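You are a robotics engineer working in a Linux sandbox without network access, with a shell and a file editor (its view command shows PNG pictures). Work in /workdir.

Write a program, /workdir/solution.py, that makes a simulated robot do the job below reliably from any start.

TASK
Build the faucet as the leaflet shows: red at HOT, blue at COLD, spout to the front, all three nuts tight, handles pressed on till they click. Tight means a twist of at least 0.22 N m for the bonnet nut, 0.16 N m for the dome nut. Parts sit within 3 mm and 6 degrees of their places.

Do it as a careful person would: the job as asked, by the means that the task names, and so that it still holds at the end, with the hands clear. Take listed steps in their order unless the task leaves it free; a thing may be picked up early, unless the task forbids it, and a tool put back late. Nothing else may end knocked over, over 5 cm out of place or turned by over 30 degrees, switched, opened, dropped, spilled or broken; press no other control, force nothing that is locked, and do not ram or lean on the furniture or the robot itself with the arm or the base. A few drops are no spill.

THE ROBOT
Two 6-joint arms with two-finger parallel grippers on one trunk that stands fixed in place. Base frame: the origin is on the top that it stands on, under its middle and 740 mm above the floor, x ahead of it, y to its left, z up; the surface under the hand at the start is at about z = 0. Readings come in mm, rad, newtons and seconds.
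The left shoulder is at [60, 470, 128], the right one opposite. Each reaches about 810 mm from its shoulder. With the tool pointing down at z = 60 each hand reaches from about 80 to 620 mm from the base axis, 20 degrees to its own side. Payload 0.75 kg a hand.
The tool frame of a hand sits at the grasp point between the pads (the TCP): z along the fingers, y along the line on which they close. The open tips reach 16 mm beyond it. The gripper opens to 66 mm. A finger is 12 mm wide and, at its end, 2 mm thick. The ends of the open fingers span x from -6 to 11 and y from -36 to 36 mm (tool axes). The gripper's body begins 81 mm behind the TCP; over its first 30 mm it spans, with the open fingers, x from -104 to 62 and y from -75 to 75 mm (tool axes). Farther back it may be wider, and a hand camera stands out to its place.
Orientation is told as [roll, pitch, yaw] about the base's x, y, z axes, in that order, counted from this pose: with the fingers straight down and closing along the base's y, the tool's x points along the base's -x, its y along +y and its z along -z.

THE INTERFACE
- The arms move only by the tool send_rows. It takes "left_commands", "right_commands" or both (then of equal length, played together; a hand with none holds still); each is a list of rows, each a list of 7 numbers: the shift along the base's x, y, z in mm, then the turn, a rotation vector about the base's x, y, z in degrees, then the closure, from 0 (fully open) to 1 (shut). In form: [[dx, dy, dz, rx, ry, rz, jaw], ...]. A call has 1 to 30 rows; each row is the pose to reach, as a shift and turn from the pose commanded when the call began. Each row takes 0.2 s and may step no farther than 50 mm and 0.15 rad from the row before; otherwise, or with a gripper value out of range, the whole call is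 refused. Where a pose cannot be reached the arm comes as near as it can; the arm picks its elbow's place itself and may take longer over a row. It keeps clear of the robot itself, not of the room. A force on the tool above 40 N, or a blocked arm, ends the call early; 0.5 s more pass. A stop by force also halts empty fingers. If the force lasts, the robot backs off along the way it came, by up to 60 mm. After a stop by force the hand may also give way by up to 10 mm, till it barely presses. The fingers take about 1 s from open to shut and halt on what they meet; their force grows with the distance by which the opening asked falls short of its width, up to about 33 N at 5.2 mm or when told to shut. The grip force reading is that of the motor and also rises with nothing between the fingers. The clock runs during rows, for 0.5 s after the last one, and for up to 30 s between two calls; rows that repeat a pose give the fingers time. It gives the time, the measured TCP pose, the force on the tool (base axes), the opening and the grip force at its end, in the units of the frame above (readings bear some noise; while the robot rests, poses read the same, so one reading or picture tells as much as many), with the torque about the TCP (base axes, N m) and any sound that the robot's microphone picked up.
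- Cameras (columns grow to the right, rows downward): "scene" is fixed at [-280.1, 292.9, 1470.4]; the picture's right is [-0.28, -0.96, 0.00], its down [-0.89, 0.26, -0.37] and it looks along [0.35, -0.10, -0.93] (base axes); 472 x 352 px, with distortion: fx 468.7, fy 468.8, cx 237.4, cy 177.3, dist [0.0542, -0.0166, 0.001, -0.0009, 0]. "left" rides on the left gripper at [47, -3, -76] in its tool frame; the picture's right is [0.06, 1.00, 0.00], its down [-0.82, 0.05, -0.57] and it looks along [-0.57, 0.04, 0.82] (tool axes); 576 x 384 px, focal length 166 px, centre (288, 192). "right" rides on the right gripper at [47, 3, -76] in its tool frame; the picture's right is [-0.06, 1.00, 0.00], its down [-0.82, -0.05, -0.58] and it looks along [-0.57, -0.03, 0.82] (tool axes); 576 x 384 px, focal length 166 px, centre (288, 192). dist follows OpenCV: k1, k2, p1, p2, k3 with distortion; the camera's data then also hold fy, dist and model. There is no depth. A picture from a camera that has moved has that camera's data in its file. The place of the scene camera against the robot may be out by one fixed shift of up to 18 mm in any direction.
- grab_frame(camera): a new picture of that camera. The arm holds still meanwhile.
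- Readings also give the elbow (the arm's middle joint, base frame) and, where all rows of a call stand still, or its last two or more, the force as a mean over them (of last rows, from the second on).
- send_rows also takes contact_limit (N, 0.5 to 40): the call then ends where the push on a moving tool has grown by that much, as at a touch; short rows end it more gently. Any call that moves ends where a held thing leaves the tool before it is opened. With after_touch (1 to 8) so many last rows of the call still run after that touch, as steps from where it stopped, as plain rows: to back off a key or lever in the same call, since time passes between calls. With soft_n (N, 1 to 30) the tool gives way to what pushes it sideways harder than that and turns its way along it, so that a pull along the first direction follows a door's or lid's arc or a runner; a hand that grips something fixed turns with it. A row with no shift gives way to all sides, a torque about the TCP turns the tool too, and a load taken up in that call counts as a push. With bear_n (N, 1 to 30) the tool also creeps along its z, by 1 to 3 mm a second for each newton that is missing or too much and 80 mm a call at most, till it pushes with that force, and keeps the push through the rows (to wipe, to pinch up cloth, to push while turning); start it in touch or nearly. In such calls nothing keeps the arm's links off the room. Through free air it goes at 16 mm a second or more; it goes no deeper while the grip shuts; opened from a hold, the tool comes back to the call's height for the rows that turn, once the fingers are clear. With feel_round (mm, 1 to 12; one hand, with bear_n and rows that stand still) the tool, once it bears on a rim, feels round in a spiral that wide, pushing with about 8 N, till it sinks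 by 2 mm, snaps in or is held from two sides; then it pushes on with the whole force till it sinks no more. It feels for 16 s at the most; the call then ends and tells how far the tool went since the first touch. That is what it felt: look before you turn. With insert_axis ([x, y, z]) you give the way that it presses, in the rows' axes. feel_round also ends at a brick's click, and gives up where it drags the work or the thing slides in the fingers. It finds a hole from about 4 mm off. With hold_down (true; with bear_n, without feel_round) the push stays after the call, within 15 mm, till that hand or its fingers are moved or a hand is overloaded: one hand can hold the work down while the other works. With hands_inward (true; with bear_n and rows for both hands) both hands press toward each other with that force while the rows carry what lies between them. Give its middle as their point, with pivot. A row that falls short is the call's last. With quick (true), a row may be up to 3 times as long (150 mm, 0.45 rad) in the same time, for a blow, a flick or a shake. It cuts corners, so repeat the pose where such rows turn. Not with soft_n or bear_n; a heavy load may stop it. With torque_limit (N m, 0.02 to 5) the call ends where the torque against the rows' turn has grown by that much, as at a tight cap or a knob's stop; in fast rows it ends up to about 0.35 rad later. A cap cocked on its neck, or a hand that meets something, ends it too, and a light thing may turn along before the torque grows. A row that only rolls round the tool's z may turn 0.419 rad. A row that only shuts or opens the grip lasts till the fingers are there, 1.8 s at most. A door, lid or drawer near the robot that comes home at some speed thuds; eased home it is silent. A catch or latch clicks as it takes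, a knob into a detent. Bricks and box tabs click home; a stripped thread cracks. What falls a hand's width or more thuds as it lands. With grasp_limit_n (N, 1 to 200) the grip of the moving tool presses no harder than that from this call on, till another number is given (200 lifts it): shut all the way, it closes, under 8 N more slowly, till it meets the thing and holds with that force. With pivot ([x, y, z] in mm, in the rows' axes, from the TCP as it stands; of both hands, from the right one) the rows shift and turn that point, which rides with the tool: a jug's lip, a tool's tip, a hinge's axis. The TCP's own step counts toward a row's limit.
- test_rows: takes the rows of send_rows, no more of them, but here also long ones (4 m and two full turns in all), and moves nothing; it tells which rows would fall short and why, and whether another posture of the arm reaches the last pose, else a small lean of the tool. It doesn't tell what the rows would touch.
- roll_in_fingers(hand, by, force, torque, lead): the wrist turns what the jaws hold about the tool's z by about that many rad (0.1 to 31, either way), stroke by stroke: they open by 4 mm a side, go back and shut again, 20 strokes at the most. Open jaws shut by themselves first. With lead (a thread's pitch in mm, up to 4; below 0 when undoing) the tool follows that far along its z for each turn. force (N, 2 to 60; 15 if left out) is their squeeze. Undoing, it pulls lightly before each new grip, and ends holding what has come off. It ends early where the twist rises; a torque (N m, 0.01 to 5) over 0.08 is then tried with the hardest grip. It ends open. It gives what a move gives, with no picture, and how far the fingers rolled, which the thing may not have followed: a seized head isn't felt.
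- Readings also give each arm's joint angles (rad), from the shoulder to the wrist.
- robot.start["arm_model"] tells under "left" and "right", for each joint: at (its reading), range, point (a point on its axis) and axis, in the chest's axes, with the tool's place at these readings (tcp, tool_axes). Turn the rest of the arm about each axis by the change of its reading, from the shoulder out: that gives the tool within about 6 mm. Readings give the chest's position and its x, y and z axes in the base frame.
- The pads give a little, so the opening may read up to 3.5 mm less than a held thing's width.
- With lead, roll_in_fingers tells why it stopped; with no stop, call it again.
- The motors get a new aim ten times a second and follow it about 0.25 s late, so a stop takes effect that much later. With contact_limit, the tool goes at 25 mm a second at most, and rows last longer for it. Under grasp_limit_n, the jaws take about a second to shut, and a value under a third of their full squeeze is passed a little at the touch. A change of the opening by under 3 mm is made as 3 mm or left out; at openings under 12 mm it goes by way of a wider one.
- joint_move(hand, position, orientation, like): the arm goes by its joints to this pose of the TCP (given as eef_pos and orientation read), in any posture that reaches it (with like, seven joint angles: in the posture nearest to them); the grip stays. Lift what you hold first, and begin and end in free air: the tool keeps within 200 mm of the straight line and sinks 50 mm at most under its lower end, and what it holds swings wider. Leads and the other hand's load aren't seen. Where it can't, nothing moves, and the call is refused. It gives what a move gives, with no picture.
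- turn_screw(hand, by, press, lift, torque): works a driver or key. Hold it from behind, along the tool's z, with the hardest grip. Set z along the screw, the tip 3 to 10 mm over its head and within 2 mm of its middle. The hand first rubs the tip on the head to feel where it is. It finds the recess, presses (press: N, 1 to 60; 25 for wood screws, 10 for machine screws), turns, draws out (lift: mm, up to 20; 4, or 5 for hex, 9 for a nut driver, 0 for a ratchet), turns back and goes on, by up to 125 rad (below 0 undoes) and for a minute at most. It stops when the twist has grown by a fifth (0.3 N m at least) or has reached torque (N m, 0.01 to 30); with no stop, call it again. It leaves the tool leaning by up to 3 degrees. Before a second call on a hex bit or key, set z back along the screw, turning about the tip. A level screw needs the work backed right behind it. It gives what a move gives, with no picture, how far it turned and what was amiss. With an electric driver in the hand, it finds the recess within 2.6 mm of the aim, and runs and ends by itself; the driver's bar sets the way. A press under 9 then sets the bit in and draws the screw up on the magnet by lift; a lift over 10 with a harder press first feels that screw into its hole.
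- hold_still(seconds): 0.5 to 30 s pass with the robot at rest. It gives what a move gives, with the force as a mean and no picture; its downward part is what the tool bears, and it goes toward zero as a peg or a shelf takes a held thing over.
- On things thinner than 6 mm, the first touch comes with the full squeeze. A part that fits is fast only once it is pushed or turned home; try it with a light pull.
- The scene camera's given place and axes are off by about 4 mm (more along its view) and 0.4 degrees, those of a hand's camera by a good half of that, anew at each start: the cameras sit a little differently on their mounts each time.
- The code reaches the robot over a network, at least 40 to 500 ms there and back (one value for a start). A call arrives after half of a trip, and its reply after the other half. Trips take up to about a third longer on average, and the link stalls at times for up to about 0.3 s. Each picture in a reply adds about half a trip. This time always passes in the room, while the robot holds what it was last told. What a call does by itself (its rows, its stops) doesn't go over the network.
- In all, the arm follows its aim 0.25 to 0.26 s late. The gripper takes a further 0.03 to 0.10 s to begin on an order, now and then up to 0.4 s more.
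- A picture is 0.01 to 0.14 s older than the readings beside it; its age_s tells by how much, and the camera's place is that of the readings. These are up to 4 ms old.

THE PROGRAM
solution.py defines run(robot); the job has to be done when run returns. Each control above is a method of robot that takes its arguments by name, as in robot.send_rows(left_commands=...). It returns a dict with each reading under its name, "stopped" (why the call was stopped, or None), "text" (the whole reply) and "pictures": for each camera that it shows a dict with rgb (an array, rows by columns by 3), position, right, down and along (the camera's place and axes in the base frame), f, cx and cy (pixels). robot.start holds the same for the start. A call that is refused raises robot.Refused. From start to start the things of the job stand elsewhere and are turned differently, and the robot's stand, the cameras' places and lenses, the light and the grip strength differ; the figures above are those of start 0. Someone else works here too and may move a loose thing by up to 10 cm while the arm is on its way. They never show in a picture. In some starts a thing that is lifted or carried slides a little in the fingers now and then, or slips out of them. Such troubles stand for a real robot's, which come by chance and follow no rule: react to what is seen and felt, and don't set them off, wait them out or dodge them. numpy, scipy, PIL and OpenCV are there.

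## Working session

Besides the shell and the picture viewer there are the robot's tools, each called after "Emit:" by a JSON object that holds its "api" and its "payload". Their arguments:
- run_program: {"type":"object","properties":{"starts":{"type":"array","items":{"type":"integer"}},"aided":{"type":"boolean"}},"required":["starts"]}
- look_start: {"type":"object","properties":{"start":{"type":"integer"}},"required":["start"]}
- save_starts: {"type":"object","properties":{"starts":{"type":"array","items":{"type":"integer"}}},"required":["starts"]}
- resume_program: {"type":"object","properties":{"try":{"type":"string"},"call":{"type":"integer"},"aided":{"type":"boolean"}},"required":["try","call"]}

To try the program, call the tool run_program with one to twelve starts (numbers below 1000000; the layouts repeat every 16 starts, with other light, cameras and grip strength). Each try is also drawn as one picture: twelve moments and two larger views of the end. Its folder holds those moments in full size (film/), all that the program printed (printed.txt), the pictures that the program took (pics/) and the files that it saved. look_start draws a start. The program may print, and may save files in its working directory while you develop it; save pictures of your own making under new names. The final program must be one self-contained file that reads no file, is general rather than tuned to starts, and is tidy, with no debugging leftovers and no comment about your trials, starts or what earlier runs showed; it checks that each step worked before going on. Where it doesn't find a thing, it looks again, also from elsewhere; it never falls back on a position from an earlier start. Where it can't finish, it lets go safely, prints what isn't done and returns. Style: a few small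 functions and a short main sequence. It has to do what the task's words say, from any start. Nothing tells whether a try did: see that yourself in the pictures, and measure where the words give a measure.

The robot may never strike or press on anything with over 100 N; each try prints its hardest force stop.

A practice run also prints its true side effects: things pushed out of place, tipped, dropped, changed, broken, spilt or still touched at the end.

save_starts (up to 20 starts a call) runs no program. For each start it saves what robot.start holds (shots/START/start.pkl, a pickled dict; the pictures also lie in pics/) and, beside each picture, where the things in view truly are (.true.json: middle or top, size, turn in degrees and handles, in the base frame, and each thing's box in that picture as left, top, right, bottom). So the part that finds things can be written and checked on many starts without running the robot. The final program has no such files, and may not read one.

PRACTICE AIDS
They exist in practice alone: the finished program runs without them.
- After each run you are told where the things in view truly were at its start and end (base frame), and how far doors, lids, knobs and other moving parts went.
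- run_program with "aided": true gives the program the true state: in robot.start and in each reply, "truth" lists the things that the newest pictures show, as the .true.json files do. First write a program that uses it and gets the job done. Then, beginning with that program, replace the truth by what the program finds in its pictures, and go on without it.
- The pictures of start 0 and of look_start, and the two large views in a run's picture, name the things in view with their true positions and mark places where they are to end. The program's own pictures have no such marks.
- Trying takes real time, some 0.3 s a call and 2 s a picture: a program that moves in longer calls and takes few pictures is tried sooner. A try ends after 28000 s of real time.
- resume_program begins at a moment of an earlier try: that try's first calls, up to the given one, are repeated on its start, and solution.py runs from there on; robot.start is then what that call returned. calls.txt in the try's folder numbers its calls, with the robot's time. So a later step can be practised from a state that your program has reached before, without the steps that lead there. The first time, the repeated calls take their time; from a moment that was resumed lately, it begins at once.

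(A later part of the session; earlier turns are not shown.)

```bash
cd /workdir && ls && wc -l src/* && cat build.sh final.sh && cat src/a_geometry* src/b_arm*
```

```text
ba.py
ba9.pkl
bak
build.sh
cal
dbg.py
det.py
det2.py
det3.py
dev.py
e1.py
exp.py
f.sh
final.sh
fit9.pkl
fitk.py
fr.py
jt.py
kin.py
lib.py
log.pkl
m1.py
mkworld.py
mock.py
moved.py
off.py
pics
plantest.py
pr.sh
py
rec.py
runs
sfm.py
sfm5.pkl
sfm5.txt
sfm9.pkl
shots
show.py
solution.py
src
start0
stats.py
sub.py
tools.py
toss.py
trace.txt
v
  131 src/a_geometry.py
  181 src/b_arm.py
   95 src/c0_view.py
  138 src/c1_shapes.py
   62 src/c2_models.py
  116 src/c4_fit.py
  155 src/c5_find.py
  104 src/c6_calib.py
  157 src/c7_world.py
   39 src/d_tour.py
  330 src/e_plan.py
  171 src/f_watch.py
  325 src/g_hands.py
  131 src/h_job.py
 2135 total
#!/bin/bash
# ./build.sh [extra files]: lib.py = sources, solution.py = sources + extras
cd /workdir; cat src/*.py > lib.py; cat lib.py "$@" > solution.py
#!/bin/bash
# builds the tidy solution.py (no dev lines)
cd /workdir; cat src/*.py | sed '/#dev$/d' | python3 -c "import sys; print(sys.stdin.read().rstrip())" > solution.py
"""Builds the kitchen faucet of the leaflet with two arms and their hand cameras.

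Lengths are in mm, angles in rad, poses are 4 x 4 matrices in the robot's base frame.
"""
import copy
import itertools
from collections import Counter
from dataclasses import dataclass
from functools import cached_property, lru_cache, partial

import cv2
import numpy as np
from scipy.optimize import least_squares
from scipy.spatial import KDTree
from scipy.spatial.transform import Rotation

UP = np.array([0.0, 0.0, 1.0])
DOWN = np.diag([-1.0, 1.0, -1.0])


class Trouble(Exception):
    """A step did not work as planned."""


class Lost(Exception):
    """The job cannot go on."""


def must(stop):
    if stop:
        raise Trouble(stop)


# ---------------------------------------------------------------- geometry

def frame(at=(0, 0, 0), axes=None):
    pose = np.eye(4)
    pose[:3, 3] = at
    if axes is not None:
        pose[:3, :3] = axes
    return pose


def turn(vector):
    return cv2.Rodrigues(np.array(vector, float))[0]


def turn_vector(axes):
    return Rotation.from_matrix(axes).as_rotvec()


def turn_y(angle):
    c, s = np.cos(angle), np.sin(angle)
    return np.array([[c, 0, s], [0, 1, 0], [-s, 0, c]])


def turn_z(angle):
    c, s = np.cos(angle), np.sin(angle)
    return np.array([[c, -s, 0], [s, c, 0], [0, 0, 1]])


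def mean_frame(poses):
    poses = np.array(poses)
    return frame(poses[:, :3, 3].mean(0), Rotation.from_matrix(poses[:, :3, :3]).mean().as_matrix())


def apply(pose, points):
    return np.asarray(points, float) @ pose[:3, :3].T + pose[:3, 3]


def shifted(pose, by):
    return frame(by) @ pose


def unit(v):
    return v / np.maximum(np.linalg.norm(v, axis=-1, keepdims=True), 1e-9)


def wrap(angle, period=2 * np.pi):
    return (angle + period / 2) % period - period / 2


def heading(v):
    return np.arctan2(v[1], v[0])


def plane_grid(origin, across, up, width, height):
    columns, rows = np.meshgrid(np.arange(width), np.arange(height))
    return np.array(origin) + columns[..., None] * np.array(across) + rows[..., None] * np.array(up)


def hand_pose(at, roll, pitch, yaw):
    """Tool pose from angles in degrees, counted from fingers straight down."""
    return frame(at, Rotation.from_euler("xyz", [roll, pitch, yaw], degrees=True).as_matrix() @ DOWN)


# -------------------------------------------------------------- kinematics

SHOULDERS = {"left": np.array([60.0, 470.0, 128.0]), "right": np.array([60.0, -470.0, 128.0])}
UPPER_ARM = np.array([59.55, 0.0, 300.0])
FOREARM, HAND_LENGTH = 300.0, 199.75
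JOINT_LOW = np.array([-2.9, -1.7, 0.3, -2.9, 0.2, -2.95])
JOINT_HIGH = np.array([2.9, 1.17, 3.02, 2.9, 2.12, 2.95])
STRETCHED = 0.5


def forward(side, q):
    axes = turn_z(q[0]) @ turn_y(q[1])
    elbow = SHOULDERS[side] + axes @ UPPER_ARM
    axes = axes @ turn_y(q[2])
    wrist = elbow + FOREARM * axes[:, 2]
    axes = axes @ turn_z(q[3]) @ turn_y(q[4]) @ turn_z(q[5])
    return frame(wrist + HAND_LENGTH * axes[:, 2], axes)


def inverse(side, pose):
    """Joint angles for a tool pose, elbow up; a pose out of reach gives the stretched arm."""
    wrist = pose[:3, 3] - HAND_LENGTH * pose[:3, 2] - SHOULDERS[side]
    upper, bend = np.linalg.norm(UPPER_ARM), np.arctan2(UPPER_ARM[0], UPPER_ARM[2])
    span = min(np.linalg.norm(wrist), upper + FOREARM - 1e-6)
    inner = np.arccos((upper ** 2 + span ** 2 - FOREARM ** 2) / (2 * upper * span))
    knee = np.arccos((upper ** 2 + FOREARM ** 2 - span ** 2) / (2 * upper * FOREARM))
    q = [heading(wrist), np.arctan2(np.hypot(*wrist[:2]), wrist[2]) - inner - bend, np.pi - knee + bend]
    rest = (turn_z(q[0]) @ turn_y(q[1] + q[2])).T @ pose[:3, :3]
    return np.array(q + [heading(rest[:, 2]), np.arccos(np.clip(rest[2, 2], -1, 1)), np.arctan2(rest[2, 1], -rest[2, 0])])


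def within_limits(q):
    return bool(np.all(q > JOINT_LOW) and np.all(q < JOINT_HIGH))


# --------------------------------------------------------------------- arm

OPEN = 66.0
FRICTION = np.array([2.5, 11.0, 5.0, 2.5, 2.8, 3.0]) * 1e-3
DEADBAND = np.array([1.2, 2.5, 2.0, 3.0, 3.0, 5.0]) * 1e-3


def droop(q):
    """How far the joints hang from their orders under the arm's weight."""
    return np.array([0.0, 2 + 20 * np.sin(q[1]), 1.5, 0.0, 9.5, 0.0]) * 1e-3


class Arm:
    """One arm, moved in true poses: it allows for its joints' zero errors, sag and friction."""

    def __init__(self, robot, side):
        self.robot, self.side, self.reply = robot, side, robot.start
        self.errors = np.zeros(12)
        self.mount = np.linalg.inv(self.read_pose()) @ camera_frame(robot.start["pictures"][side])
        self.sag, self.friction = np.array([0, 0.005, 0, 0, 0, 0]), FRICTION.copy()
        self.closure, self.table_tint, self.white, self.setbacks = 0.0, None, None, []
        self.resume_from_here()
        self.order = inverse(side, frame(self.reading("eef_pos"), DOWN))

    def reading(self, name):
        return self.reply[f"{self.side}_{name}"]

    def read_pose(self):
        return hand_pose(self.reading("eef_pos"), *np.degrees(self.reading("orientation")))

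    def true_mount(self):
        return frame(self.errors[6:9]) @ self.mount @ frame(axes=turn(self.errors[9:]))

    @property
    def gap(self):
        return self.reading("finger_gap")

    @property
    def shut(self):
        return self.closure == 1

    @property
    def joints(self):
        return self.measured + self.errors[:6]

    @property
    def pose(self):
        return forward(self.side, self.joints)

    @property
    def planned(self):
        return self.aim + self.errors[:6]

    @property
    def goal(self):
        return forward(self.side, self.planned)

    @property
    def lag(self):
        """How far the tool stands above where it was sent."""
        return self.pose[2, 3] - self.goal[2, 3]

    @property
    def twist(self):
        return abs(self.reading("ft_torque")[2])

    @property
    def push(self):
        return self.reading("contact_force")[2]

    def look(self):
        view = View(self, self.robot.grab_frame(camera=self.side)["pictures"][self.side])
        self.measured = view.joints
        self.robot.seen(view)  #dev
        return view

    def resume_from_here(self):
        self.measured = self.aim = inverse(self.side, self.read_pose())
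        self.order, self.way = self.measured - droop(self.measured), np.zeros(6)

    def send(self, orders, **options):
        """Plays joint orders as rows. Returns why the robot stopped, or None."""
        start = forward(self.side, self.order)
        poses = [forward(self.side, order) for order in orders]
        rows = [[*(pose[:3, 3] - start[:3, 3]), *np.degrees(turn_vector(pose[:3, :3] @ start[:3, :3].T)), self.closure]
                for pose in poses]
        self.reply = self.robot.send_rows(**{f"{self.side}_commands": rows}, **options)
        self.order, self.measured = orders[-1], inverse(self.side, self.read_pose())
        stop = self.reply["stopped"] or next((key for key in self.reply if "out of reach" in key), None)
        if stop:
            self.resume_from_here()
        return stop

    def follow(self, path, rest=1, firm=True, **options):
        """Runs through true joint vectors. A firm arm leads each moving joint by its friction."""
        orders, reached = [self.order], self.measured
        for q in path:
            self.aim = q - self.errors[:6]
            moving = (np.abs(self.aim - reached) > DEADBAND) | (not firm)
            self.way = np.where(moving, np.sign(self.aim - reached) * firm, self.way)
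            reached = np.where(moving, self.aim, reached)
            order = np.where(moving, self.aim - droop(q) - self.sag + self.way * self.friction, orders[-1])
            count = int(rows_between(forward(self.side, orders[-1]), forward(self.side, order)) / 1.35) + 1
            orders += list(np.linspace(orders[-1], order, count + 1)[1:])
        orders = orders[1:] + orders[-1:] * rest
        while orders:
            start, count = forward(self.side, self.order), 1
            while count < min(30, len(orders)) and angle_between(forward(self.side, orders[count]), start) < 2.9:
                count += 1
            stop = self.send(orders[:count], **options)
            if stop:
                return stop
            orders = orders[count:]
        return None

    def swing(self, q):
        """Goes to a posture through free air by turning all joints evenly, starting afresh after a stop."""
        for _ in range(4):
            stop = self.follow(joint_path(self.side, self.planned, q), rest=2) or self.check_step()
            if not stop:
                break
        return stop

    def check_step(self):
        """In free air, takes up the orders anew if the tool rests far from where it was sent. Tells if so."""
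        if np.linalg.norm((self.pose - self.goal)[:3, 3]) < 16:
            return None
        self.resume_from_here()
        return "the arm is out of step with its orders"

    def slide(self, pose, step=25.0, **options):
        """Goes to a pose along a straight line."""
        return self.follow(straight_path(self.side, self.goal, pose, step), **options)

    def roll(self, angle, step=0.13, **options):
        """Turns the last joint alone."""
        start = self.planned
        rolls = np.linspace(start[5], angle, int(abs(angle - start[5]) / step) + 2)[1:]
        return self.follow([np.r_[start[:5], roll] for roll in rolls], **options)

    def learn(self):
        """Takes the joints' present lag, in free air, as a lesson on their sag and friction."""
        surprise = (self.measured - self.order - droop(self.measured) - self.sag + self.way * self.friction) * np.abs(self.way)
        self.sag = self.sag + 0.4 * surprise
        self.friction = np.clip(self.friction - 0.12 * surprise * self.way, 0.5 * FRICTION, 2 * FRICTION)

    def settle(self, tolerance=0.9, rounds=5):
        """Nudges the joints until the tool rests where it was sent."""
        for _ in range(rounds):
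            self.learn()
            miss = self.goal[:3, 3] - self.pose[:3, 3]
            if np.linalg.norm(miss * [1, 1, 0.4]) < tolerance:
                break
            self.follow([self.planned])

    def set_gap(self, gap):
        self.closure = float(np.clip(1 - gap / OPEN, 0, 1))
        return self.send([self.order] * 2)


def angle_between(a, b):
    return np.linalg.norm(turn_vector(a[:3, :3] @ b[:3, :3].T))


def rows_between(a, b):
    return max(np.linalg.norm(a[:3, 3] - b[:3, 3]) / 35, angle_between(a, b) / 0.105)


def joint_path(side, start, end):
    """Postures from start to end, close enough together to be rows."""
    poses = [forward(side, q) for q in np.linspace(start, end, 9)]
    return list(np.linspace(start, end, int(8 * max(map(rows_between, poses, poses[1:]))) + 2)[1:])


def straight_path(side, start, end, step):
    shift, spin = end[:3, 3] - start[:3, 3], turn_vector(end[:3, :3] @ start[:3, :3].T)
    count = int(max(np.linalg.norm(shift) / step, np.linalg.norm(spin) / 0.1)) + 1
    return [inverse(side, frame(start[:3, 3] + t * shift, turn(t * spin) @ start[:3, :3]))
            for t in np.arange(1, count + 1) / count]
```

```bash
cd /workdir && cat src/e_plan*
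```

```text
# ---------------------------------------------------------------- planning

TIP = 17.0
TIGHT = 15.0  # the least cost of a pose in which the hand may graze something
YAWS = np.radians(range(0, 360, 15))
# Cross-sections of a finger: tool z, back and front x, inner and outer distance from its pad.
FINGER_LEVELS = np.array([(-70, -22, 24, 5, 42), (-45, -28, 28, 4, 24), (-20, -19, 18, 1, 19), (0, -8, 14, 0, 9), (TIP, -3, 8, 0, 2)])
HAND_BOXES = [((-20, 20), (-75, 75), (-98, -75)), ((30, 62), (-9, 9), (-90, -72)), ((-120, -35), (-22, 22), (-135, -95))]


@lru_cache(64)
def hand_points(gap):
    """Points on the hand, in its tool frame, each with the room that it needs."""
    rows = []
    for z in (TIP, 12, 6, 0, -8, -16, -25, -35, -45, -57, -70):
        back, front, inner, outer = (np.interp(z, FINGER_LEVELS[:, 0], column) for column in FINGER_LEVELS[:, 1:].T)
        rows += [(x, sign * (gap / 2 + out), z, 1 + (TIP - z) / 15)
                 for x in (back, (back + front) / 2, front) for out in (inner, outer) for sign in (-1, 1)]
    for xs, ys, zs in HAND_BOXES:
        xs, ys = (np.linspace(low, high, int((high - low) / 20) + 2) for low, high in (xs, ys))
        rows += [(x, y, z, 8) for x in xs for y in ys for z in zs]
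    return np.array(rows + [(0, 0, z, 48) for z in (-135, -170, -HAND_LENGTH)])


def posture(side, pose):
    """The joint angles for a tool pose, or None where the arm cannot take it."""
    q = inverse(side, pose)
    return q if within_limits(q) and q[2] > STRETCHED else None


def room_around(world, side, postures, gap, held=None):
    """For each posture, the room that is left at each point of the arm and of what it holds."""
    hand = hand_points(round(gap))
    if held:
        skin = apply(held.pose, held.shape.points[::len(held.shape.points) // 80])
        hand = np.vstack([hand, np.column_stack([skin, np.ones(len(skin))])])
    tools = np.array([forward(side, q) for q in postures])
    elbows = SHOULDERS[side] + np.array([turn_z(q[0]) @ turn_y(q[1]) @ UPPER_ARM for q in postures])[:, None]
    wrists = (tools[:, :3, 3] - HAND_LENGTH * tools[:, :3, 2])[:, None]
    points = np.concatenate([hand[:, :3] @ np.swapaxes(tools[:, :3, :3], 1, 2) + tools[:, None, :3, 3],
                             elbows + np.linspace(0, 0.85, 6)[:, None] * (wrists - elbows),
                             elbows + np.array([[0.15], [0.3], [0.45]]) * (SHOULDERS[side] - elbows)], axis=1)
    room = np.minimum(world.depth(points), points[..., 2]) - np.r_[hand[:, 3], np.full(9, 45)]
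    return np.hstack([room, room_at_shoulder(side, tools)])


def room_at_shoulder(side, tools):
    """How far the fingers' roots stay outside the space that an arm keeps free round its own foot."""
    roots = np.array([apply(tool, [(0, 31, -43), (0, -31, -43)]) for tool in tools]) - SHOULDERS[side] * [1, 1, 0]
    return np.hypot(np.maximum(np.hypot(roots[..., 0], roots[..., 1]) - 76, 0), np.maximum(roots[..., 2] - 75, 0)) - 76


def tilt(axis):
    """The angle between a direction and the upright."""
    return np.arccos(np.clip(axis[2], -1, 1))


def bad_omen(arm, pose):
    """How much a tool pose resembles those in which the arm has had a mishap."""
    return sum(max(6 - 8 * angle_between(pose, other) - 0.04 * np.linalg.norm((pose - other)[:3, 3]), 0) for other in arm.setbacks)


def awkwardness(world, arm, routes, gap):
    """For each list of tool poses, how tight, far out and slanted it is; infinite where it cannot be done."""
    costs = np.full(len(routes), np.inf)
    postures = [[posture(arm.side, pose) for pose in route] for route in routes]
    able = [k for k, route in enumerate(postures) if all(q is not None for q in route)]
    if able:
        postures = np.array([postures[k] for k in able])
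        room = room_around(world, arm.side, postures.reshape(-1, 6), gap).reshape(len(able), -1)
        stretch = np.maximum(1 - postures[..., 2].min(1), 0) ** 2
        slant = np.array([tilt(-routes[k][0][:3, 2]) for k in able])
        costs[able] = np.sqrt(np.exp(-np.maximum(room, 0) / 3).sum(1)) + 8 * stretch + 4 * slant + 3 * slant ** 2
        costs[able] += [bad_omen(arm, routes[k][0]) for k in able]
        costs[able] += 10 * np.maximum(0.2 - np.minimum(postures - JOINT_LOW, JOINT_HIGH - postures).min((1, 2)), 0)
        costs[able] += np.select([room.min(1) > 0, room.min(1) > -2.5], [0, TIGHT - 6 * room.min(1)], np.inf)
    return costs


def easiest(world, routes, gap, drawbacks=0):
    """The arm and the route, of those given, that need the least effort."""
    options = [(cost + 0.12 * np.abs(inverse(arm.side, route[0]) - arm.planned).sum(), arm, route) for arm in world.arms
               for cost, route in zip(awkwardness(world, arm, routes, gap) + drawbacks, routes)]
    cost, arm, route = min(options, key=lambda option: option[0])
    if cost == np.inf:
        raise Trouble("no hand can get there")
    return arm, route


def fingertips_at(point, yaw):
    """The upright tool pose that has the middle of its fingertips at a point."""
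    return frame(point, turn_z(yaw) @ DOWN) @ frame((-2.5, 0, -TIP))


def backed(pose, by):
    """The tool pose drawn back along its fingers."""
    return pose @ frame(-by * UP)


@dataclass
class Kind:
    """How a kind of part is recognised, gripped and put on."""
    least_score: float  # what its edges and paints must reach in a picture
    pinch: tuple        # the point of it that goes between the pads
    width: float        # its width there
    clear: float        # its foot's height on the base: free of all that stands up,
    entry: float        # where the close fit begins,
    caught: float       # where it can no longer fall off,
    home: float         # and in its place
    top: tuple          # the height of its top and the opening with which the fingertips press there
    turns: int = 24     # in how many turns about its axis it is right
    torque: float = 0.0
    slack: float = 6.0  # by how much wider the fingers may find it


KINDS = {
    "cartridge": Kind(0.17, (0, 0, 27), 16, 75, 75, 67, 60, (49, 0)),
    "bonnet nut": Kind(0.5, (0, 0, 9), 34, 109, 85, 74, 66, (16, 22), torque=0.32),
    "bell cover": Kind(0.5, (0, 0, 13), 46, 109, 74, 65, 60, (28, 25)),
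    "bearing ring": Kind(0.55, (0, 0, 2), 39, 126, 115, 80, 66, (4, 29)),
    "spout": Kind(0.4, (72, 0, 34), 16, 126, 115, 101, 70, (43, 28), 1),
    "dome nut": Kind(0.5, (0, 0, 8.5), 39, 126, 126, 124, 113.5, (22, 0), torque=0.26),
    "handle": Kind(0.42, (0, 0, 20), 30, 109, 109, 100, 92, (26, 5), 4, slack=18),
}


def kind_of(name):
    return KINDS[name.removeprefix("hot ").removeprefix("cold ")]


def upside_down(part):
    return part.axis[2] < -0.7 and part.name != "spout"


def pinching(part, pitch):
    """The tool pose, in a round part's frame, that takes it across its x axis with the fingers pitched from its top."""
    pinch = np.array(kind_of(part.name).pinch)
    past = 10.5 - pinch[2] if upside_down(part) else 14 if "handle" in part.name else 5
    return frame(pinch, turn_y(pitch) @ DOWN) @ frame((-2 * ("handle" in part.name), 0, past - TIP))


def spout_grasps():
    """Grasps on the pipe. Those from which the camera looks along it, and so cannot place the hub, are less good."""
    for roll, pitch, flip, reach in itertools.product(range(-120, 121, 15), (-25, 0, 25), (0, np.pi), (TIP, 9)):
        axes = turn(np.radians(roll) * PIPE) @ turn_y(np.radians(pitch)) @ turn_z(flip) @ DOWN
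        tool = frame(KINDS["spout"].pinch, axes) @ frame((reach - TIP) * UP)
        aslant = np.arccos(abs(unit(apply(tool, (47, 0, -76)) - 21 * UP) @ unit(KINDS["spout"].pinch - 21 * UP)))
        yield [tool], (TIP - reach) / 10 + 20 * max(0.5 - aslant, 0)


def grasps(part):
    """Tool poses in the part's frame, in groups that differ only by the part's symmetry, each with its drawback."""
    if part.name == "spout":
        return list(spout_grasps())
    turns = kind_of(part.name).turns
    first = np.pi / 4 if turns == 4 else heading(part.pose[2, :2]) if abs(part.axis[2]) < 0.97 else 0
    spins = first + np.arange(turns) * 2 * np.pi / turns
    return [([frame(-lower * UP, turn_z(spin)) @ pinching(part, np.radians(pitch)) for spin in spins], lower / 10)
            for pitch in range(0, 360, 15) for lower in ((0, 19) if "cartridge" in part.name else (0,))]


@dataclass
class Grip:
    arm: Arm
    group: int
    tool: np.ndarray
    opening: float
    cost: float


def off_the_floor(world, tools, opening):
    """The tool poses, each raised a little where its fingertips would come too near what the part lies on."""
    tips = np.array([apply(tool, hand_points(round(opening))[:24, :3]) for tool in tools]).reshape(-1, 24, 3)
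    slabs = [world.board.distance(tips), world.base.distance(tips), tips[..., 2]]
    heights = np.min(slabs, axis=0).min(1)
    return [shifted(tool, np.clip(max(min(3.5 - height, 4), 1.5 - height), 0, 7) * UP) for tool, height in zip(tools, heights)]


def grips(world, part, lift=45.0):
    """The best grip on a part for each arm and each group of grasps that has one."""
    kind, found = kind_of(part.name), {}

    def cost_of(*key):
        return found[key].cost if key in found else np.inf

    options = [(number, part.pose @ grasp, drawback) for number, (group, drawback) in enumerate(grasps(part)) for grasp in group]
    options = [(number, tool, drawback) for number, tool, drawback in options
               if tool[2, 2] < -0.3 and (abs(tool[2, 1]) < 0.3 or part.name == "spout")]
    for arm, margin in itertools.product(world.arms, (24, 16, 10, 6)):
        opening = min(kind.width + margin + 5 * upside_down(part), OPEN)
        untried = [(number, tool, drawback) for number, tool, drawback in options
                   if cost_of(arm, number) > TIGHT and posture(arm.side, tool) is not None]
        tools = off_the_floor(world, [tool for _, tool, _ in untried], opening)
        routes = [[tool, backed(tool, 20), backed(tool, 50), shifted(tool, lift * UP)] for tool in tools]
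        for (number, _, drawback), tool, cost in zip(untried, tools, awkwardness(world, arm, routes, opening)):
            grip = Grip(arm, number, tool, opening, cost + drawback + 20 / margin)
            if grip.cost < cost_of(arm, number):
                found[arm, number] = grip
    return found


@dataclass
class Move:
    """One carrying of a part: the grip at its start, the part at its end and the grip there."""
    take: Grip
    goal: Thing
    put: Grip

    @property
    def cost(self):
        return self.take.cost + self.put.cost


def best_move(taking, goal, putting):
    moves = [Move(taking[key], goal, putting[key]) for key in taking if key in putting]
    return min(moves, key=lambda move: move.cost, default=None)


def free_places(world, part):
    """The part as it could be set down on open stretches of the table, upright or in its present attitude."""
    spots = plane_grid([140, -120, 5], [0, 20, 0], [20, 0, 0], 27, 18).reshape(-1, 3)
    merit = np.minimum(world.depth(spots), 65) - 0.05 * np.linalg.norm(spots - [250, 0, 0], axis=1)
    attitudes = [] if part.name == "spout" else [np.eye(3)]
    if part.name == "spout" or part.axis[2] < 0.9:
        attitudes += [turn_z(yaw) @ part.pose[:3, :3] for yaw in YAWS[::3]]
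    for _ in range(8):
        spot = spots[merit.argmax()]
        merit[np.linalg.norm(spots - spot, axis=1) < 70] = -np.inf
        for axes in attitudes:
            at = (spot - axes @ kind_of(part.name).pinch) * [1, 1, 0] - (part.shape.points @ axes[2]).min() * UP
            if world.depth(apply(frame(at, axes), part.shape.points[::9])).min() > 12:
                yield part.moved(frame(at, axes))


def plan_move(world, part, goal):
    """The next move that brings a part to its goal on the base: straight there, or by way of a better place."""
    kind, rest = kind_of(part.name), world.without(part)
    caught = goal.moved(shifted(goal.pose, (kind.caught - kind.home) * UP))
    taking = grips(world, part)
    putting = {key: grip for key, grip in grips(rest.holding(caught), caught, kind.clear - kind.caught + 12).items()
               if apply(np.linalg.inv(grip.tool), caught.at)[0] < 20}
    direct = best_move(taking, goal, putting)
    options = [(direct.cost, direct)] if direct else []
    if not direct or direct.cost > 10:
        for place in free_places(rest, part):
            there = grips(rest.holding(place), place)
            first, second = best_move(taking, place, there), best_move(there, goal, putting)
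            if first and second:
                options.append((first.cost + second.cost - 3, first))
    return min(options, key=lambda option: option[0], default=(np.inf, None))[1]


def way_out(world, part, take):
    """The move that sets a gripped part down on an open stretch of the table, or else where it was."""
    moves = [best_move({(take.arm, take.group): take}, place, grips(world.holding(place), place)) for place in free_places(world, part)]
    return min(filter(None, moves), key=lambda move: move.cost, default=Move(take, part, take))


def plan_hand_over(world, part):
    """The move that offers an upside-down part to the other hand, top first, and that hand's grip on it."""
    options = []
    for take in sorted(grips(world, part).values(), key=lambda grip: grip.cost)[:4]:
        taker, grasp = world.other_than(take.arm), np.linalg.inv(part.pose) @ take.tool
        opening = min(kind_of(part.name).width + 24, OPEN)
        for x, spin, quarter in itertools.product((260, 340, 420), YAWS[::2], (0, np.pi)):
            place = part.moved(frame((x, 0, 260), swivel(UP, SHOULDERS[taker.side] * [0, 1, 0]) @ turn_z(spin)))
            tools = place.pose @ grasp, place.pose @ frame(axes=turn_z(heading(grasp[:, 1]) + quarter)) @ pinching(place, 0)
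            put, receive = (Grip(arm, 0, tool, opening, awkwardness(world, arm, [[tool, backed(tool, 55)]], opening)[0])
                            for arm, tool in zip((take.arm, taker), tools))
            options.append((take.cost + put.cost + receive.cost, Move(take, place, put), receive))
    cost, move, receive = min(options, key=lambda option: option[0], default=(np.inf, None, None))
    return (move, receive) if cost < np.inf else (None, None)


def above(side, pose, height):
    """The posture at a height over a pose, drawn in as far as the arm needs."""
    pose = shifted(pose, max(height - pose[2, 3], 0) * UP)
    wrist = pose[:3, 3] - HAND_LENGTH * pose[:3, 2] - SHOULDERS[side]
    farthest = np.sqrt(max(597 ** 2 - wrist[2] ** 2, 1))
    return inverse(side, shifted(pose, min(farthest / np.hypot(*wrist[:2]) - 1, 0) * wrist * [1, 1, 0]))


def plan_path(world, arm, pose, held=None):
    """Postures that lead to a pose clear of all things, as low as that allows."""
    start, end, best = arm.planned, inverse(arm.side, pose), (-np.inf, None)
    middle = inverse(arm.side, PARKED[arm.side])
    for via, height in itertools.product(([], [np.r_[(start[0] + end[0]) / 2, middle[1:5], (start[5] + end[5]) / 2]]),
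                                         (0, 110, 150, 190, 240, 300)):
        stops = [start, above(arm.side, arm.goal, height), *via, above(arm.side, pose, height), end]
        if all(np.all((q > JOINT_LOW - 0.1) & (q < JOINT_HIGH + 0.1)) for q in stops[1:]):
            legs = [joint_path(arm.side, a, b) + [b] for a, b in zip(stops, stops[1:]) if np.abs(b - a).max() > 1e-3]
            path = [q for leg in legs for q in leg] or [end]
            checked = [start, *(q for a, b in zip([start] + path, path) for q in ((a + b) / 2, b))]
            room = room_around(world, arm.side, checked, max(arm.gap, OPEN * (1 - arm.closure)), held).min(1)
            places = np.array([forward(arm.side, q)[:3, 3] for q in checked])
            wanted = np.min([room[k] - 1 + 0.2 * np.linalg.norm(places - places[k], axis=1) for k in (0, -1)], axis=0)
            spare = (room - np.minimum(wanted, 18)).min()
            if spare >= 0:
                return path
            if room.min() >= min(0, room[0] - 1, room[-1] - 1):
                best = max(best, (spare, path), key=lambda pair: pair[0])
    if best[1] is None:
        raise Trouble("the arm's way is blocked")
    return best[1]


def let_down(world, arm, path, held):
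    """A path for carrying: slower, and let down to just over what lies under it, so that a part that slips does not fall far."""
    path = np.array([arm.planned, *path])
    tools = np.array([forward(arm.side, q) for q in path])
    lows = tools[:, 2, 3].copy()
    for k in range(1, len(path) - 1):
        for sink in np.arange(apply(tools[k] @ held.pose, held.shape.points)[:, 2].min() - 32, 0, -12)[::-1]:
            q = posture(arm.side, shifted(tools[k], -sink * UP))
            if q is None or np.abs(q - path[k]).max() > 1.5 or room_around(world, arm.side, [q], arm.gap, held).min() < 14:
                break
            lows[k] = tools[k, 2, 3] - sink
    ways = np.cumsum([0] + [np.linalg.norm((a - b)[:2, 3]) + 120 * angle_between(a, b) for a, b in zip(tools, tools[1:])])
    heights = (lows - 1.2 * np.maximum(np.abs(ways - ways[:, None]) - 35, 0)).max(1)
    low_path, last = [], tools[0]
    for q, tool, height in list(zip(path, tools, heights))[1:]:
        if height < tool[2, 3]:
            tool = shifted(tool, (height - tool[2, 3]) * UP)
            q = inverse(arm.side, tool)
        if rows_between(last, tool) > 0.01:
            low_path += list(np.linspace([path[0], *low_path][-1], q, int(np.linalg.norm((tool - last)[:3, 3]) / 26) + 2)[1:])
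            last = tool
    return low_path + [path[-1]]
```

```bash
cd /workdir && cat src/f_watch* src/h_job*
```

```text
# -------------------------------------------------------- moving and looking

def go(world, arm, pose, held=None):
    path = plan_path(world, arm, pose, held)
    must(arm.follow(let_down(world, arm, path, held) if held else path) or arm.check_step())


def park(world, arm):
    if np.abs(arm.goal - PARKED[arm.side]).max() > 0.5:
        go(world, arm, PARKED[arm.side])


def travel(world, arm, pose, held=None):
    """Takes one hand to a pose, with the other one out of its way unless that offers a part."""
    other = world.other_than(arm)
    if not other.shut:
        park(world, other)
    go(world, arm, pose, held)


def is_sure(part):
    return np.prod(part.score) > kind_of(part.name).least_score


def look_from(world, point, back, height, earlier=()):
    """Takes a view of a point from a free place above it and to one side, away from earlier views."""
    poses = [frame(point, turn_z(yaw) @ DOWN @ turn_y(pitch)) @ frame((back, 0, -height)) for yaw in YAWS for pitch in (0, -0.35)]
    eyes = [apply(pose, world.arms[0].mount[:3, 3]) for pose in poses]
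    hidden = np.array([world.depth(np.linspace(eye, point, 12)[:-4]).min() < 3 for eye in eyes])
    known = np.array([sum(max(1 - np.linalg.norm(eye - view.eye) / 150, 0) for view in earlier) for eye in eyes])
    arm, (pose,) = easiest(world, [[pose] for pose in poses], OPEN, hidden + 2 * known)
    arm.closure = 0.0
    travel(world, arm, pose)
    return arm.look()


def add_parts(world, name, views, count=1, **where):
    """Enters so many parts of a name as the views show for sure. Returns them."""
    found = []
    for part in world.candidates(name, views, **where):
        if len(found) < count and is_sure(part) and all(np.linalg.norm(part.middle - other.middle) > 25 for other in found):
            found.append(part)
    world.loose += found
    trace("found", name, found, views[-1])  #dev
    return found


def look_round(world, name, point, reach):
    """Looks for a part near a point, from several sides. Returns whether it is there."""
    views = []
    for _ in range(3):
        views.append(look_from(world, point * [1, 1, 0], 20, 170, views))
        if len(views) > 1 and add_parts(world, name, views, near=point, reach=reach):
            return True
    return False


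def take_stock(world, views):
    """Finds all loose parts anew in views of the whole table."""
    for part in list(world.loose):
        world.forget(part)
    for name in filter(world.missing, LOOKS):
        add_parts(world, name, views, world.missing(name))
    level_map.cache_clear()


def search(world, name):
    """Looks for a part: round where it was last known, then all over the table, then closely at what resembles it."""
    if name in world.last_seen and look_round(world, name, world.last_seen[name], 170):
        return
    views = []
    for arm in world.arms:
        arm.closure = 0.0
        for stop in TOURS[arm.side]:
            travel(world, arm, hand_pose(*stop))
            views.append(arm.look())
    take_stock(world, views)
    guesses = world.candidates(name, views)[:4] if world.missing(name) else []
    if not any(look_round(world, name, guess.middle, 40) for guess in guesses) and world.missing(name):
        raise Lost(f"the {name} is nowhere to be seen")


def see_loose(world, part, views):
    """The part as fitted to near views of it."""
    others, level = world.things, abs(part.axis[2]) > 0.99
    spin = not level or kind_of(part.name).turns < 24
    if part.at[2] > 200:
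        starts = [part.moved(part.pose @ frame((x, y, 0))) for x in (-6, 0, 6) for y in (-6, 0, 6)]
        spread = [3, 3, 3, 0.02, 0.02, 0.02]
    else:
        starts = [part, likeliest(part.name, spread_out(part.pose, 4, 2, (-3, 0, 3) if spin else (0,)), views, 400)]
        spread = [3, 3, 1, 0.06 * (not level), 0.06 * (not level), 0.06 * spin]
    return best_rated([fit(start, views, spread, others) for start in starts], views, others)


def best_rated(things, views, others):
    for thing in things:
        thing.score = rate(thing, views, others)
    return max(things, key=lambda thing: thing.score[0] ** 2 * thing.score[1])


def see_held(world, view, held):
    """The held part, in the tool's frame, as a view shows it. It counts as shifted between the pads only if that is plain."""
    pinch, spout = frame((0, 0, TIP - 5)), held.name == "spout"

    def best_fit(starts, lean):
        poses = [view.tool @ pinch @ frame(z * UP, turn_y(angle)) @ np.linalg.inv(pinch) @ held.pose @ frame(slide * PIPE)
                 for slide, z, angle in starts]
        spread = [1.5, 0.2, 1.5, 0.08 if spout else 0.003, lean, 0.02]
        return best_rated([fit(held.moved(pose), [view], spread, world.things, view.tool @ pinch) for pose in poses], [view], world.things)

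    straight = best_fit([(0, 0, 0), (0, 4, 0)], 0.03 if spout else 0.004)
    slid = best_fit([*itertools.product((0,), (0, 4), (-0.3, -0.1, 0.1, 0.3)), *[(-6, 0, 0), (6, 0, 0)] * spout], 0.06)
    best = slid if slid.score[0] > straight.score[0] + 0.035 else straight
    trace("held", view, best)  #dev
    return best.moved(np.linalg.inv(view.tool) @ best.pose)


def watch_base(world, view, *held):
    """Refits the base to a view."""
    ends = [(-SEAT_SPACING, 0, 0), (SEAT_SPACING, 0, 0)]
    for _ in range(4):
        others, before = [*world.without(world.base).things, *held], apply(world.base.pose, ends)
        world.place_base(fit(world.base, [view], [3, 3, 1.5, 0, 0, 0.02], others, reaches=(5, 3, 2, 1.2, 0.8)))
        if np.abs(apply(world.base.pose, ends) - before)[:, :2].max() < 1.5:
            break
    world.base.score = rate(world.base, [view], others)
    trace("base", view, world.base)  #dev
    world.base_astray = world.base.score[0] < 0.48
    if world.base_astray:
        raise Trouble("the base is no longer where it was")


def find_base_again(world):
    views = []
    for _ in range(3):
        views.append(look_from(world, world.base.at, 40, 240, views))
    start = shifted(world.base.pose, -world.base.at[2] * UP)
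    world.place_base(find_large("base", spread_out(start, 110, 10, range(-30, 31, 6)), views))
    world.base_astray = False


def hidden_edges(part, view, others):
    """How clearly a view shows the edges that the part would hide if it were there, from 0 to 1."""
    strengths = [np.full(12, 0.5)]
    for thing in others:
        points, directions = visible_edges(thing, view, [other for other in others if other is not thing])
        hidden = ~in_sight(view, apply(thing.pose, points), [part])
        if hidden.any():
            strengths.append(edge_clearness(view, thing.pose, points[hidden], directions[hidden]))
    return np.concatenate(strengths).mean()


def inspect(world, part):
    """Looks from the side at a part's place on the base. Returns the part as seen there."""
    kind, others, views = kind_of(part.name), world.without(part).things, []
    for _ in range(3):
        view = look_from(world, part.at + 15 * UP, 50, 75, views)
        watch_base(world, view)
        starts = [shifted(part.pose, lift * UP) for lift in np.arange(0, kind.entry - kind.home + 4, 4)]
        spread = [0.5, 0.5, 2, 0.02, 0.02, 0.1 * (kind.turns < 24)]
        seen = best_rated([fit(part.moved(start), [view], spread, others, frame(start[:3, 3])) for start in starts], [view], others)
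        trace("inspect", view, seen)  #dev
        if np.prod(seen.score) > 0.55 or (part.name != "bearing ring" and seen.score[0] > hidden_edges(seen, view, others) + 0.08):
            return seen
        views.append(view)
    world.mounted.remove(part)
    world.last_seen[part.name] = part.at
    raise Trouble("it is not on its place")


# ------------------------------------------------------------------ the job

def survey(arms, rise):
    """Looks over the table with both hands, calibrates them on what they see, and finds the things."""
    must(arms[1].swing(inverse("right", PARKED["right"])))
    views = tour(arms[0], rise) + tour(arms[1], rise)
    matches = shared_rays(views)
    calibrate(arms, views, matches)
    large = [thing.moved(shifted(thing.pose, -thing.at[2] * UP)) for thing in (find_base(views), find_board(views))]
    world = World(arms, views, *calibrate(arms, views, matches, large, ((0.003, 4), (0.002, 2), (0.002, 1))))
    trace("base score", rate(world.base, views), rate(world.board, views))  #dev
    if rate(world.base, views)[0] < 0.45:
        raise Trouble("the base is not in sight")
    take_stock(world, views)
    trace("survey", world)  #dev
    return world


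def get_bearings(arms):
    for rise in (0, 25, -15):
        try:
            return survey(arms, rise)
        except Trouble as trouble:
            print(f"Looking again: {trouble}")
    raise Lost("the faucet base was not found")


def place_of(world, name, x):
    """A part as it is to sit on the base, facing the front."""
    return Thing(name, world.base.pose @ frame((x, 0, kind_of(name).home), turn_z(-np.pi / 2)))


def make_room(world):
    """Slides the base a little by its post if the spout would otherwise touch something."""
    for _ in range(2):
        spout, rest = place_of(world, "spout", 0), world.without(world.base, *world.mounted)
        pipe, block = apply(spout.pose, spout.shape.points[::5]), apply(world.base.pose, world.base.shape.solids[0].outline(8)[0])
        if rest.depth(pipe).min() > 6:
            return
        shift = max((far * out for far in (10, 18, 26, 34) for out in circle(24)), key=lambda shift: min(
            rest.depth(pipe + shift).min(), 18) + min(rest.depth(block - 12 * UP + shift).min(), 6) - 0.1 * np.linalg.norm(shift))
        tools = [fingertips_at(world.base.at + 72 * UP, yaw) for yaw in YAWS]
        moved = drag(world, [tool for tool in tools if abs(tool[:3, 1] @ unit(shift)) > 0.8], 50, frame(shift))
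        world.place_base(world.base.moved(shifted(world.base.pose, moved)))
        for _ in range(2):
            watch_base(world, look_from(world, world.base.at + 60 * UP, 40, 130))


def straighten(world, part):
    """Swivels the spout or a handle on its post until it faces the front. Returns it as seen then."""
    for _ in range(4):
        seen = inspect(world, part)
        aside = heading(part.pose[:3, :3].T @ seen.pose[:3, 0])
        if abs(aside) < np.radians(2.8):
            return seen
        at, spins = ((110, 0, 44), (0, 180)) if part.name == "spout" else ((0, 0, 8), (45, 135, 225, 315))
        tools = [part.pose @ frame(axes=turn_z(aside)) @ fingertips_at(at, np.radians(spin)) for spin in spins]
        drag(world.without(part), tools, 44, part.pose @ frame(axes=turn_z(-aside)) @ np.linalg.inv(part.pose))
    raise Trouble("it does not face the front")


def seat(world, part):
    """Screws or presses a part home, and sees or hears that it is."""
    kind = kind_of(part.name)
    fast = not kind.torque and part.name != "spout"
    for attempt in range(4):
        lift = (straighten if fast and kind.turns < 24 else inspect)(world, part).at[2] - part.at[2]
        if "handle" in part.name:
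            if press(world, part, lift, 40):
                return
        elif fast and lift < 2.6 + 0.5 * attempt:
            return
        elif kind.torque:
            fast = tighten(world, part, lift)
        else:
            press(world, part, lift, 14)
            fast = True
    raise Lost(f"the {part.name} does not go home")


def install(world, name, x):
    """Does one step of the leaflet, and tries again after a mishap."""
    part = None
    for _ in range(8):
        try:
            if world.base_astray:
                find_base_again(world)
            for _ in range(4):
                if part not in world.mounted:
                    part = place_of(world, name, x)
                    bring(world, part)
            if part not in world.mounted:
                raise Trouble("it cannot be brought to the base")
            return seat(world, part)
        except Trouble as trouble:
            print(f"Mishap with the {name}: {trouble}")
            trace("mishap", name, trouble)  #dev
            for arm in world.arms:
                arm.setbacks.append(arm.goal)
    raise Lost(f"the {name} could not be fitted")


STEPS = [("hot cartridge", -SEAT_SPACING), ("cold cartridge", SEAT_SPACING), ("bonnet nut", -SEAT_SPACING), ("bonnet nut", SEAT_SPACING),
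         ("bell cover", -SEAT_SPACING), ("bell cover", SEAT_SPACING), ("bearing ring", 0), ("spout", 0), ("dome nut", 0),
         ("hot handle", -SEAT_SPACING), ("cold handle", SEAT_SPACING)]
COUNTS = Counter(name for name, _ in STEPS)


def withdraw(world):
    for arm in world.arms:
        try:
            park(world, arm)
        except Trouble as trouble:
            print(f"The {arm.side} hand stays where it is: {trouble}")


def run(robot):
    world, to_do = None, list(STEPS)
    try:
        world = get_bearings([Arm(robot, "left"), Arm(robot, "right")])
        for name, x in STEPS:
            if name == "bearing ring":
                make_room(world)
            install(world, name, x)
            to_do.pop(0)
        straighten(world, next(part for part in world.mounted if part.name == "spout"))
        print("The faucet is built.")
    except (Trouble, Lost, robot.Refused) as trouble:
        print(f"Stopped: {trouble}. Not done: {', '.join(name for name, _ in to_do) or 'turning the spout to the front'}.")
    if world:
        withdraw(world)
```

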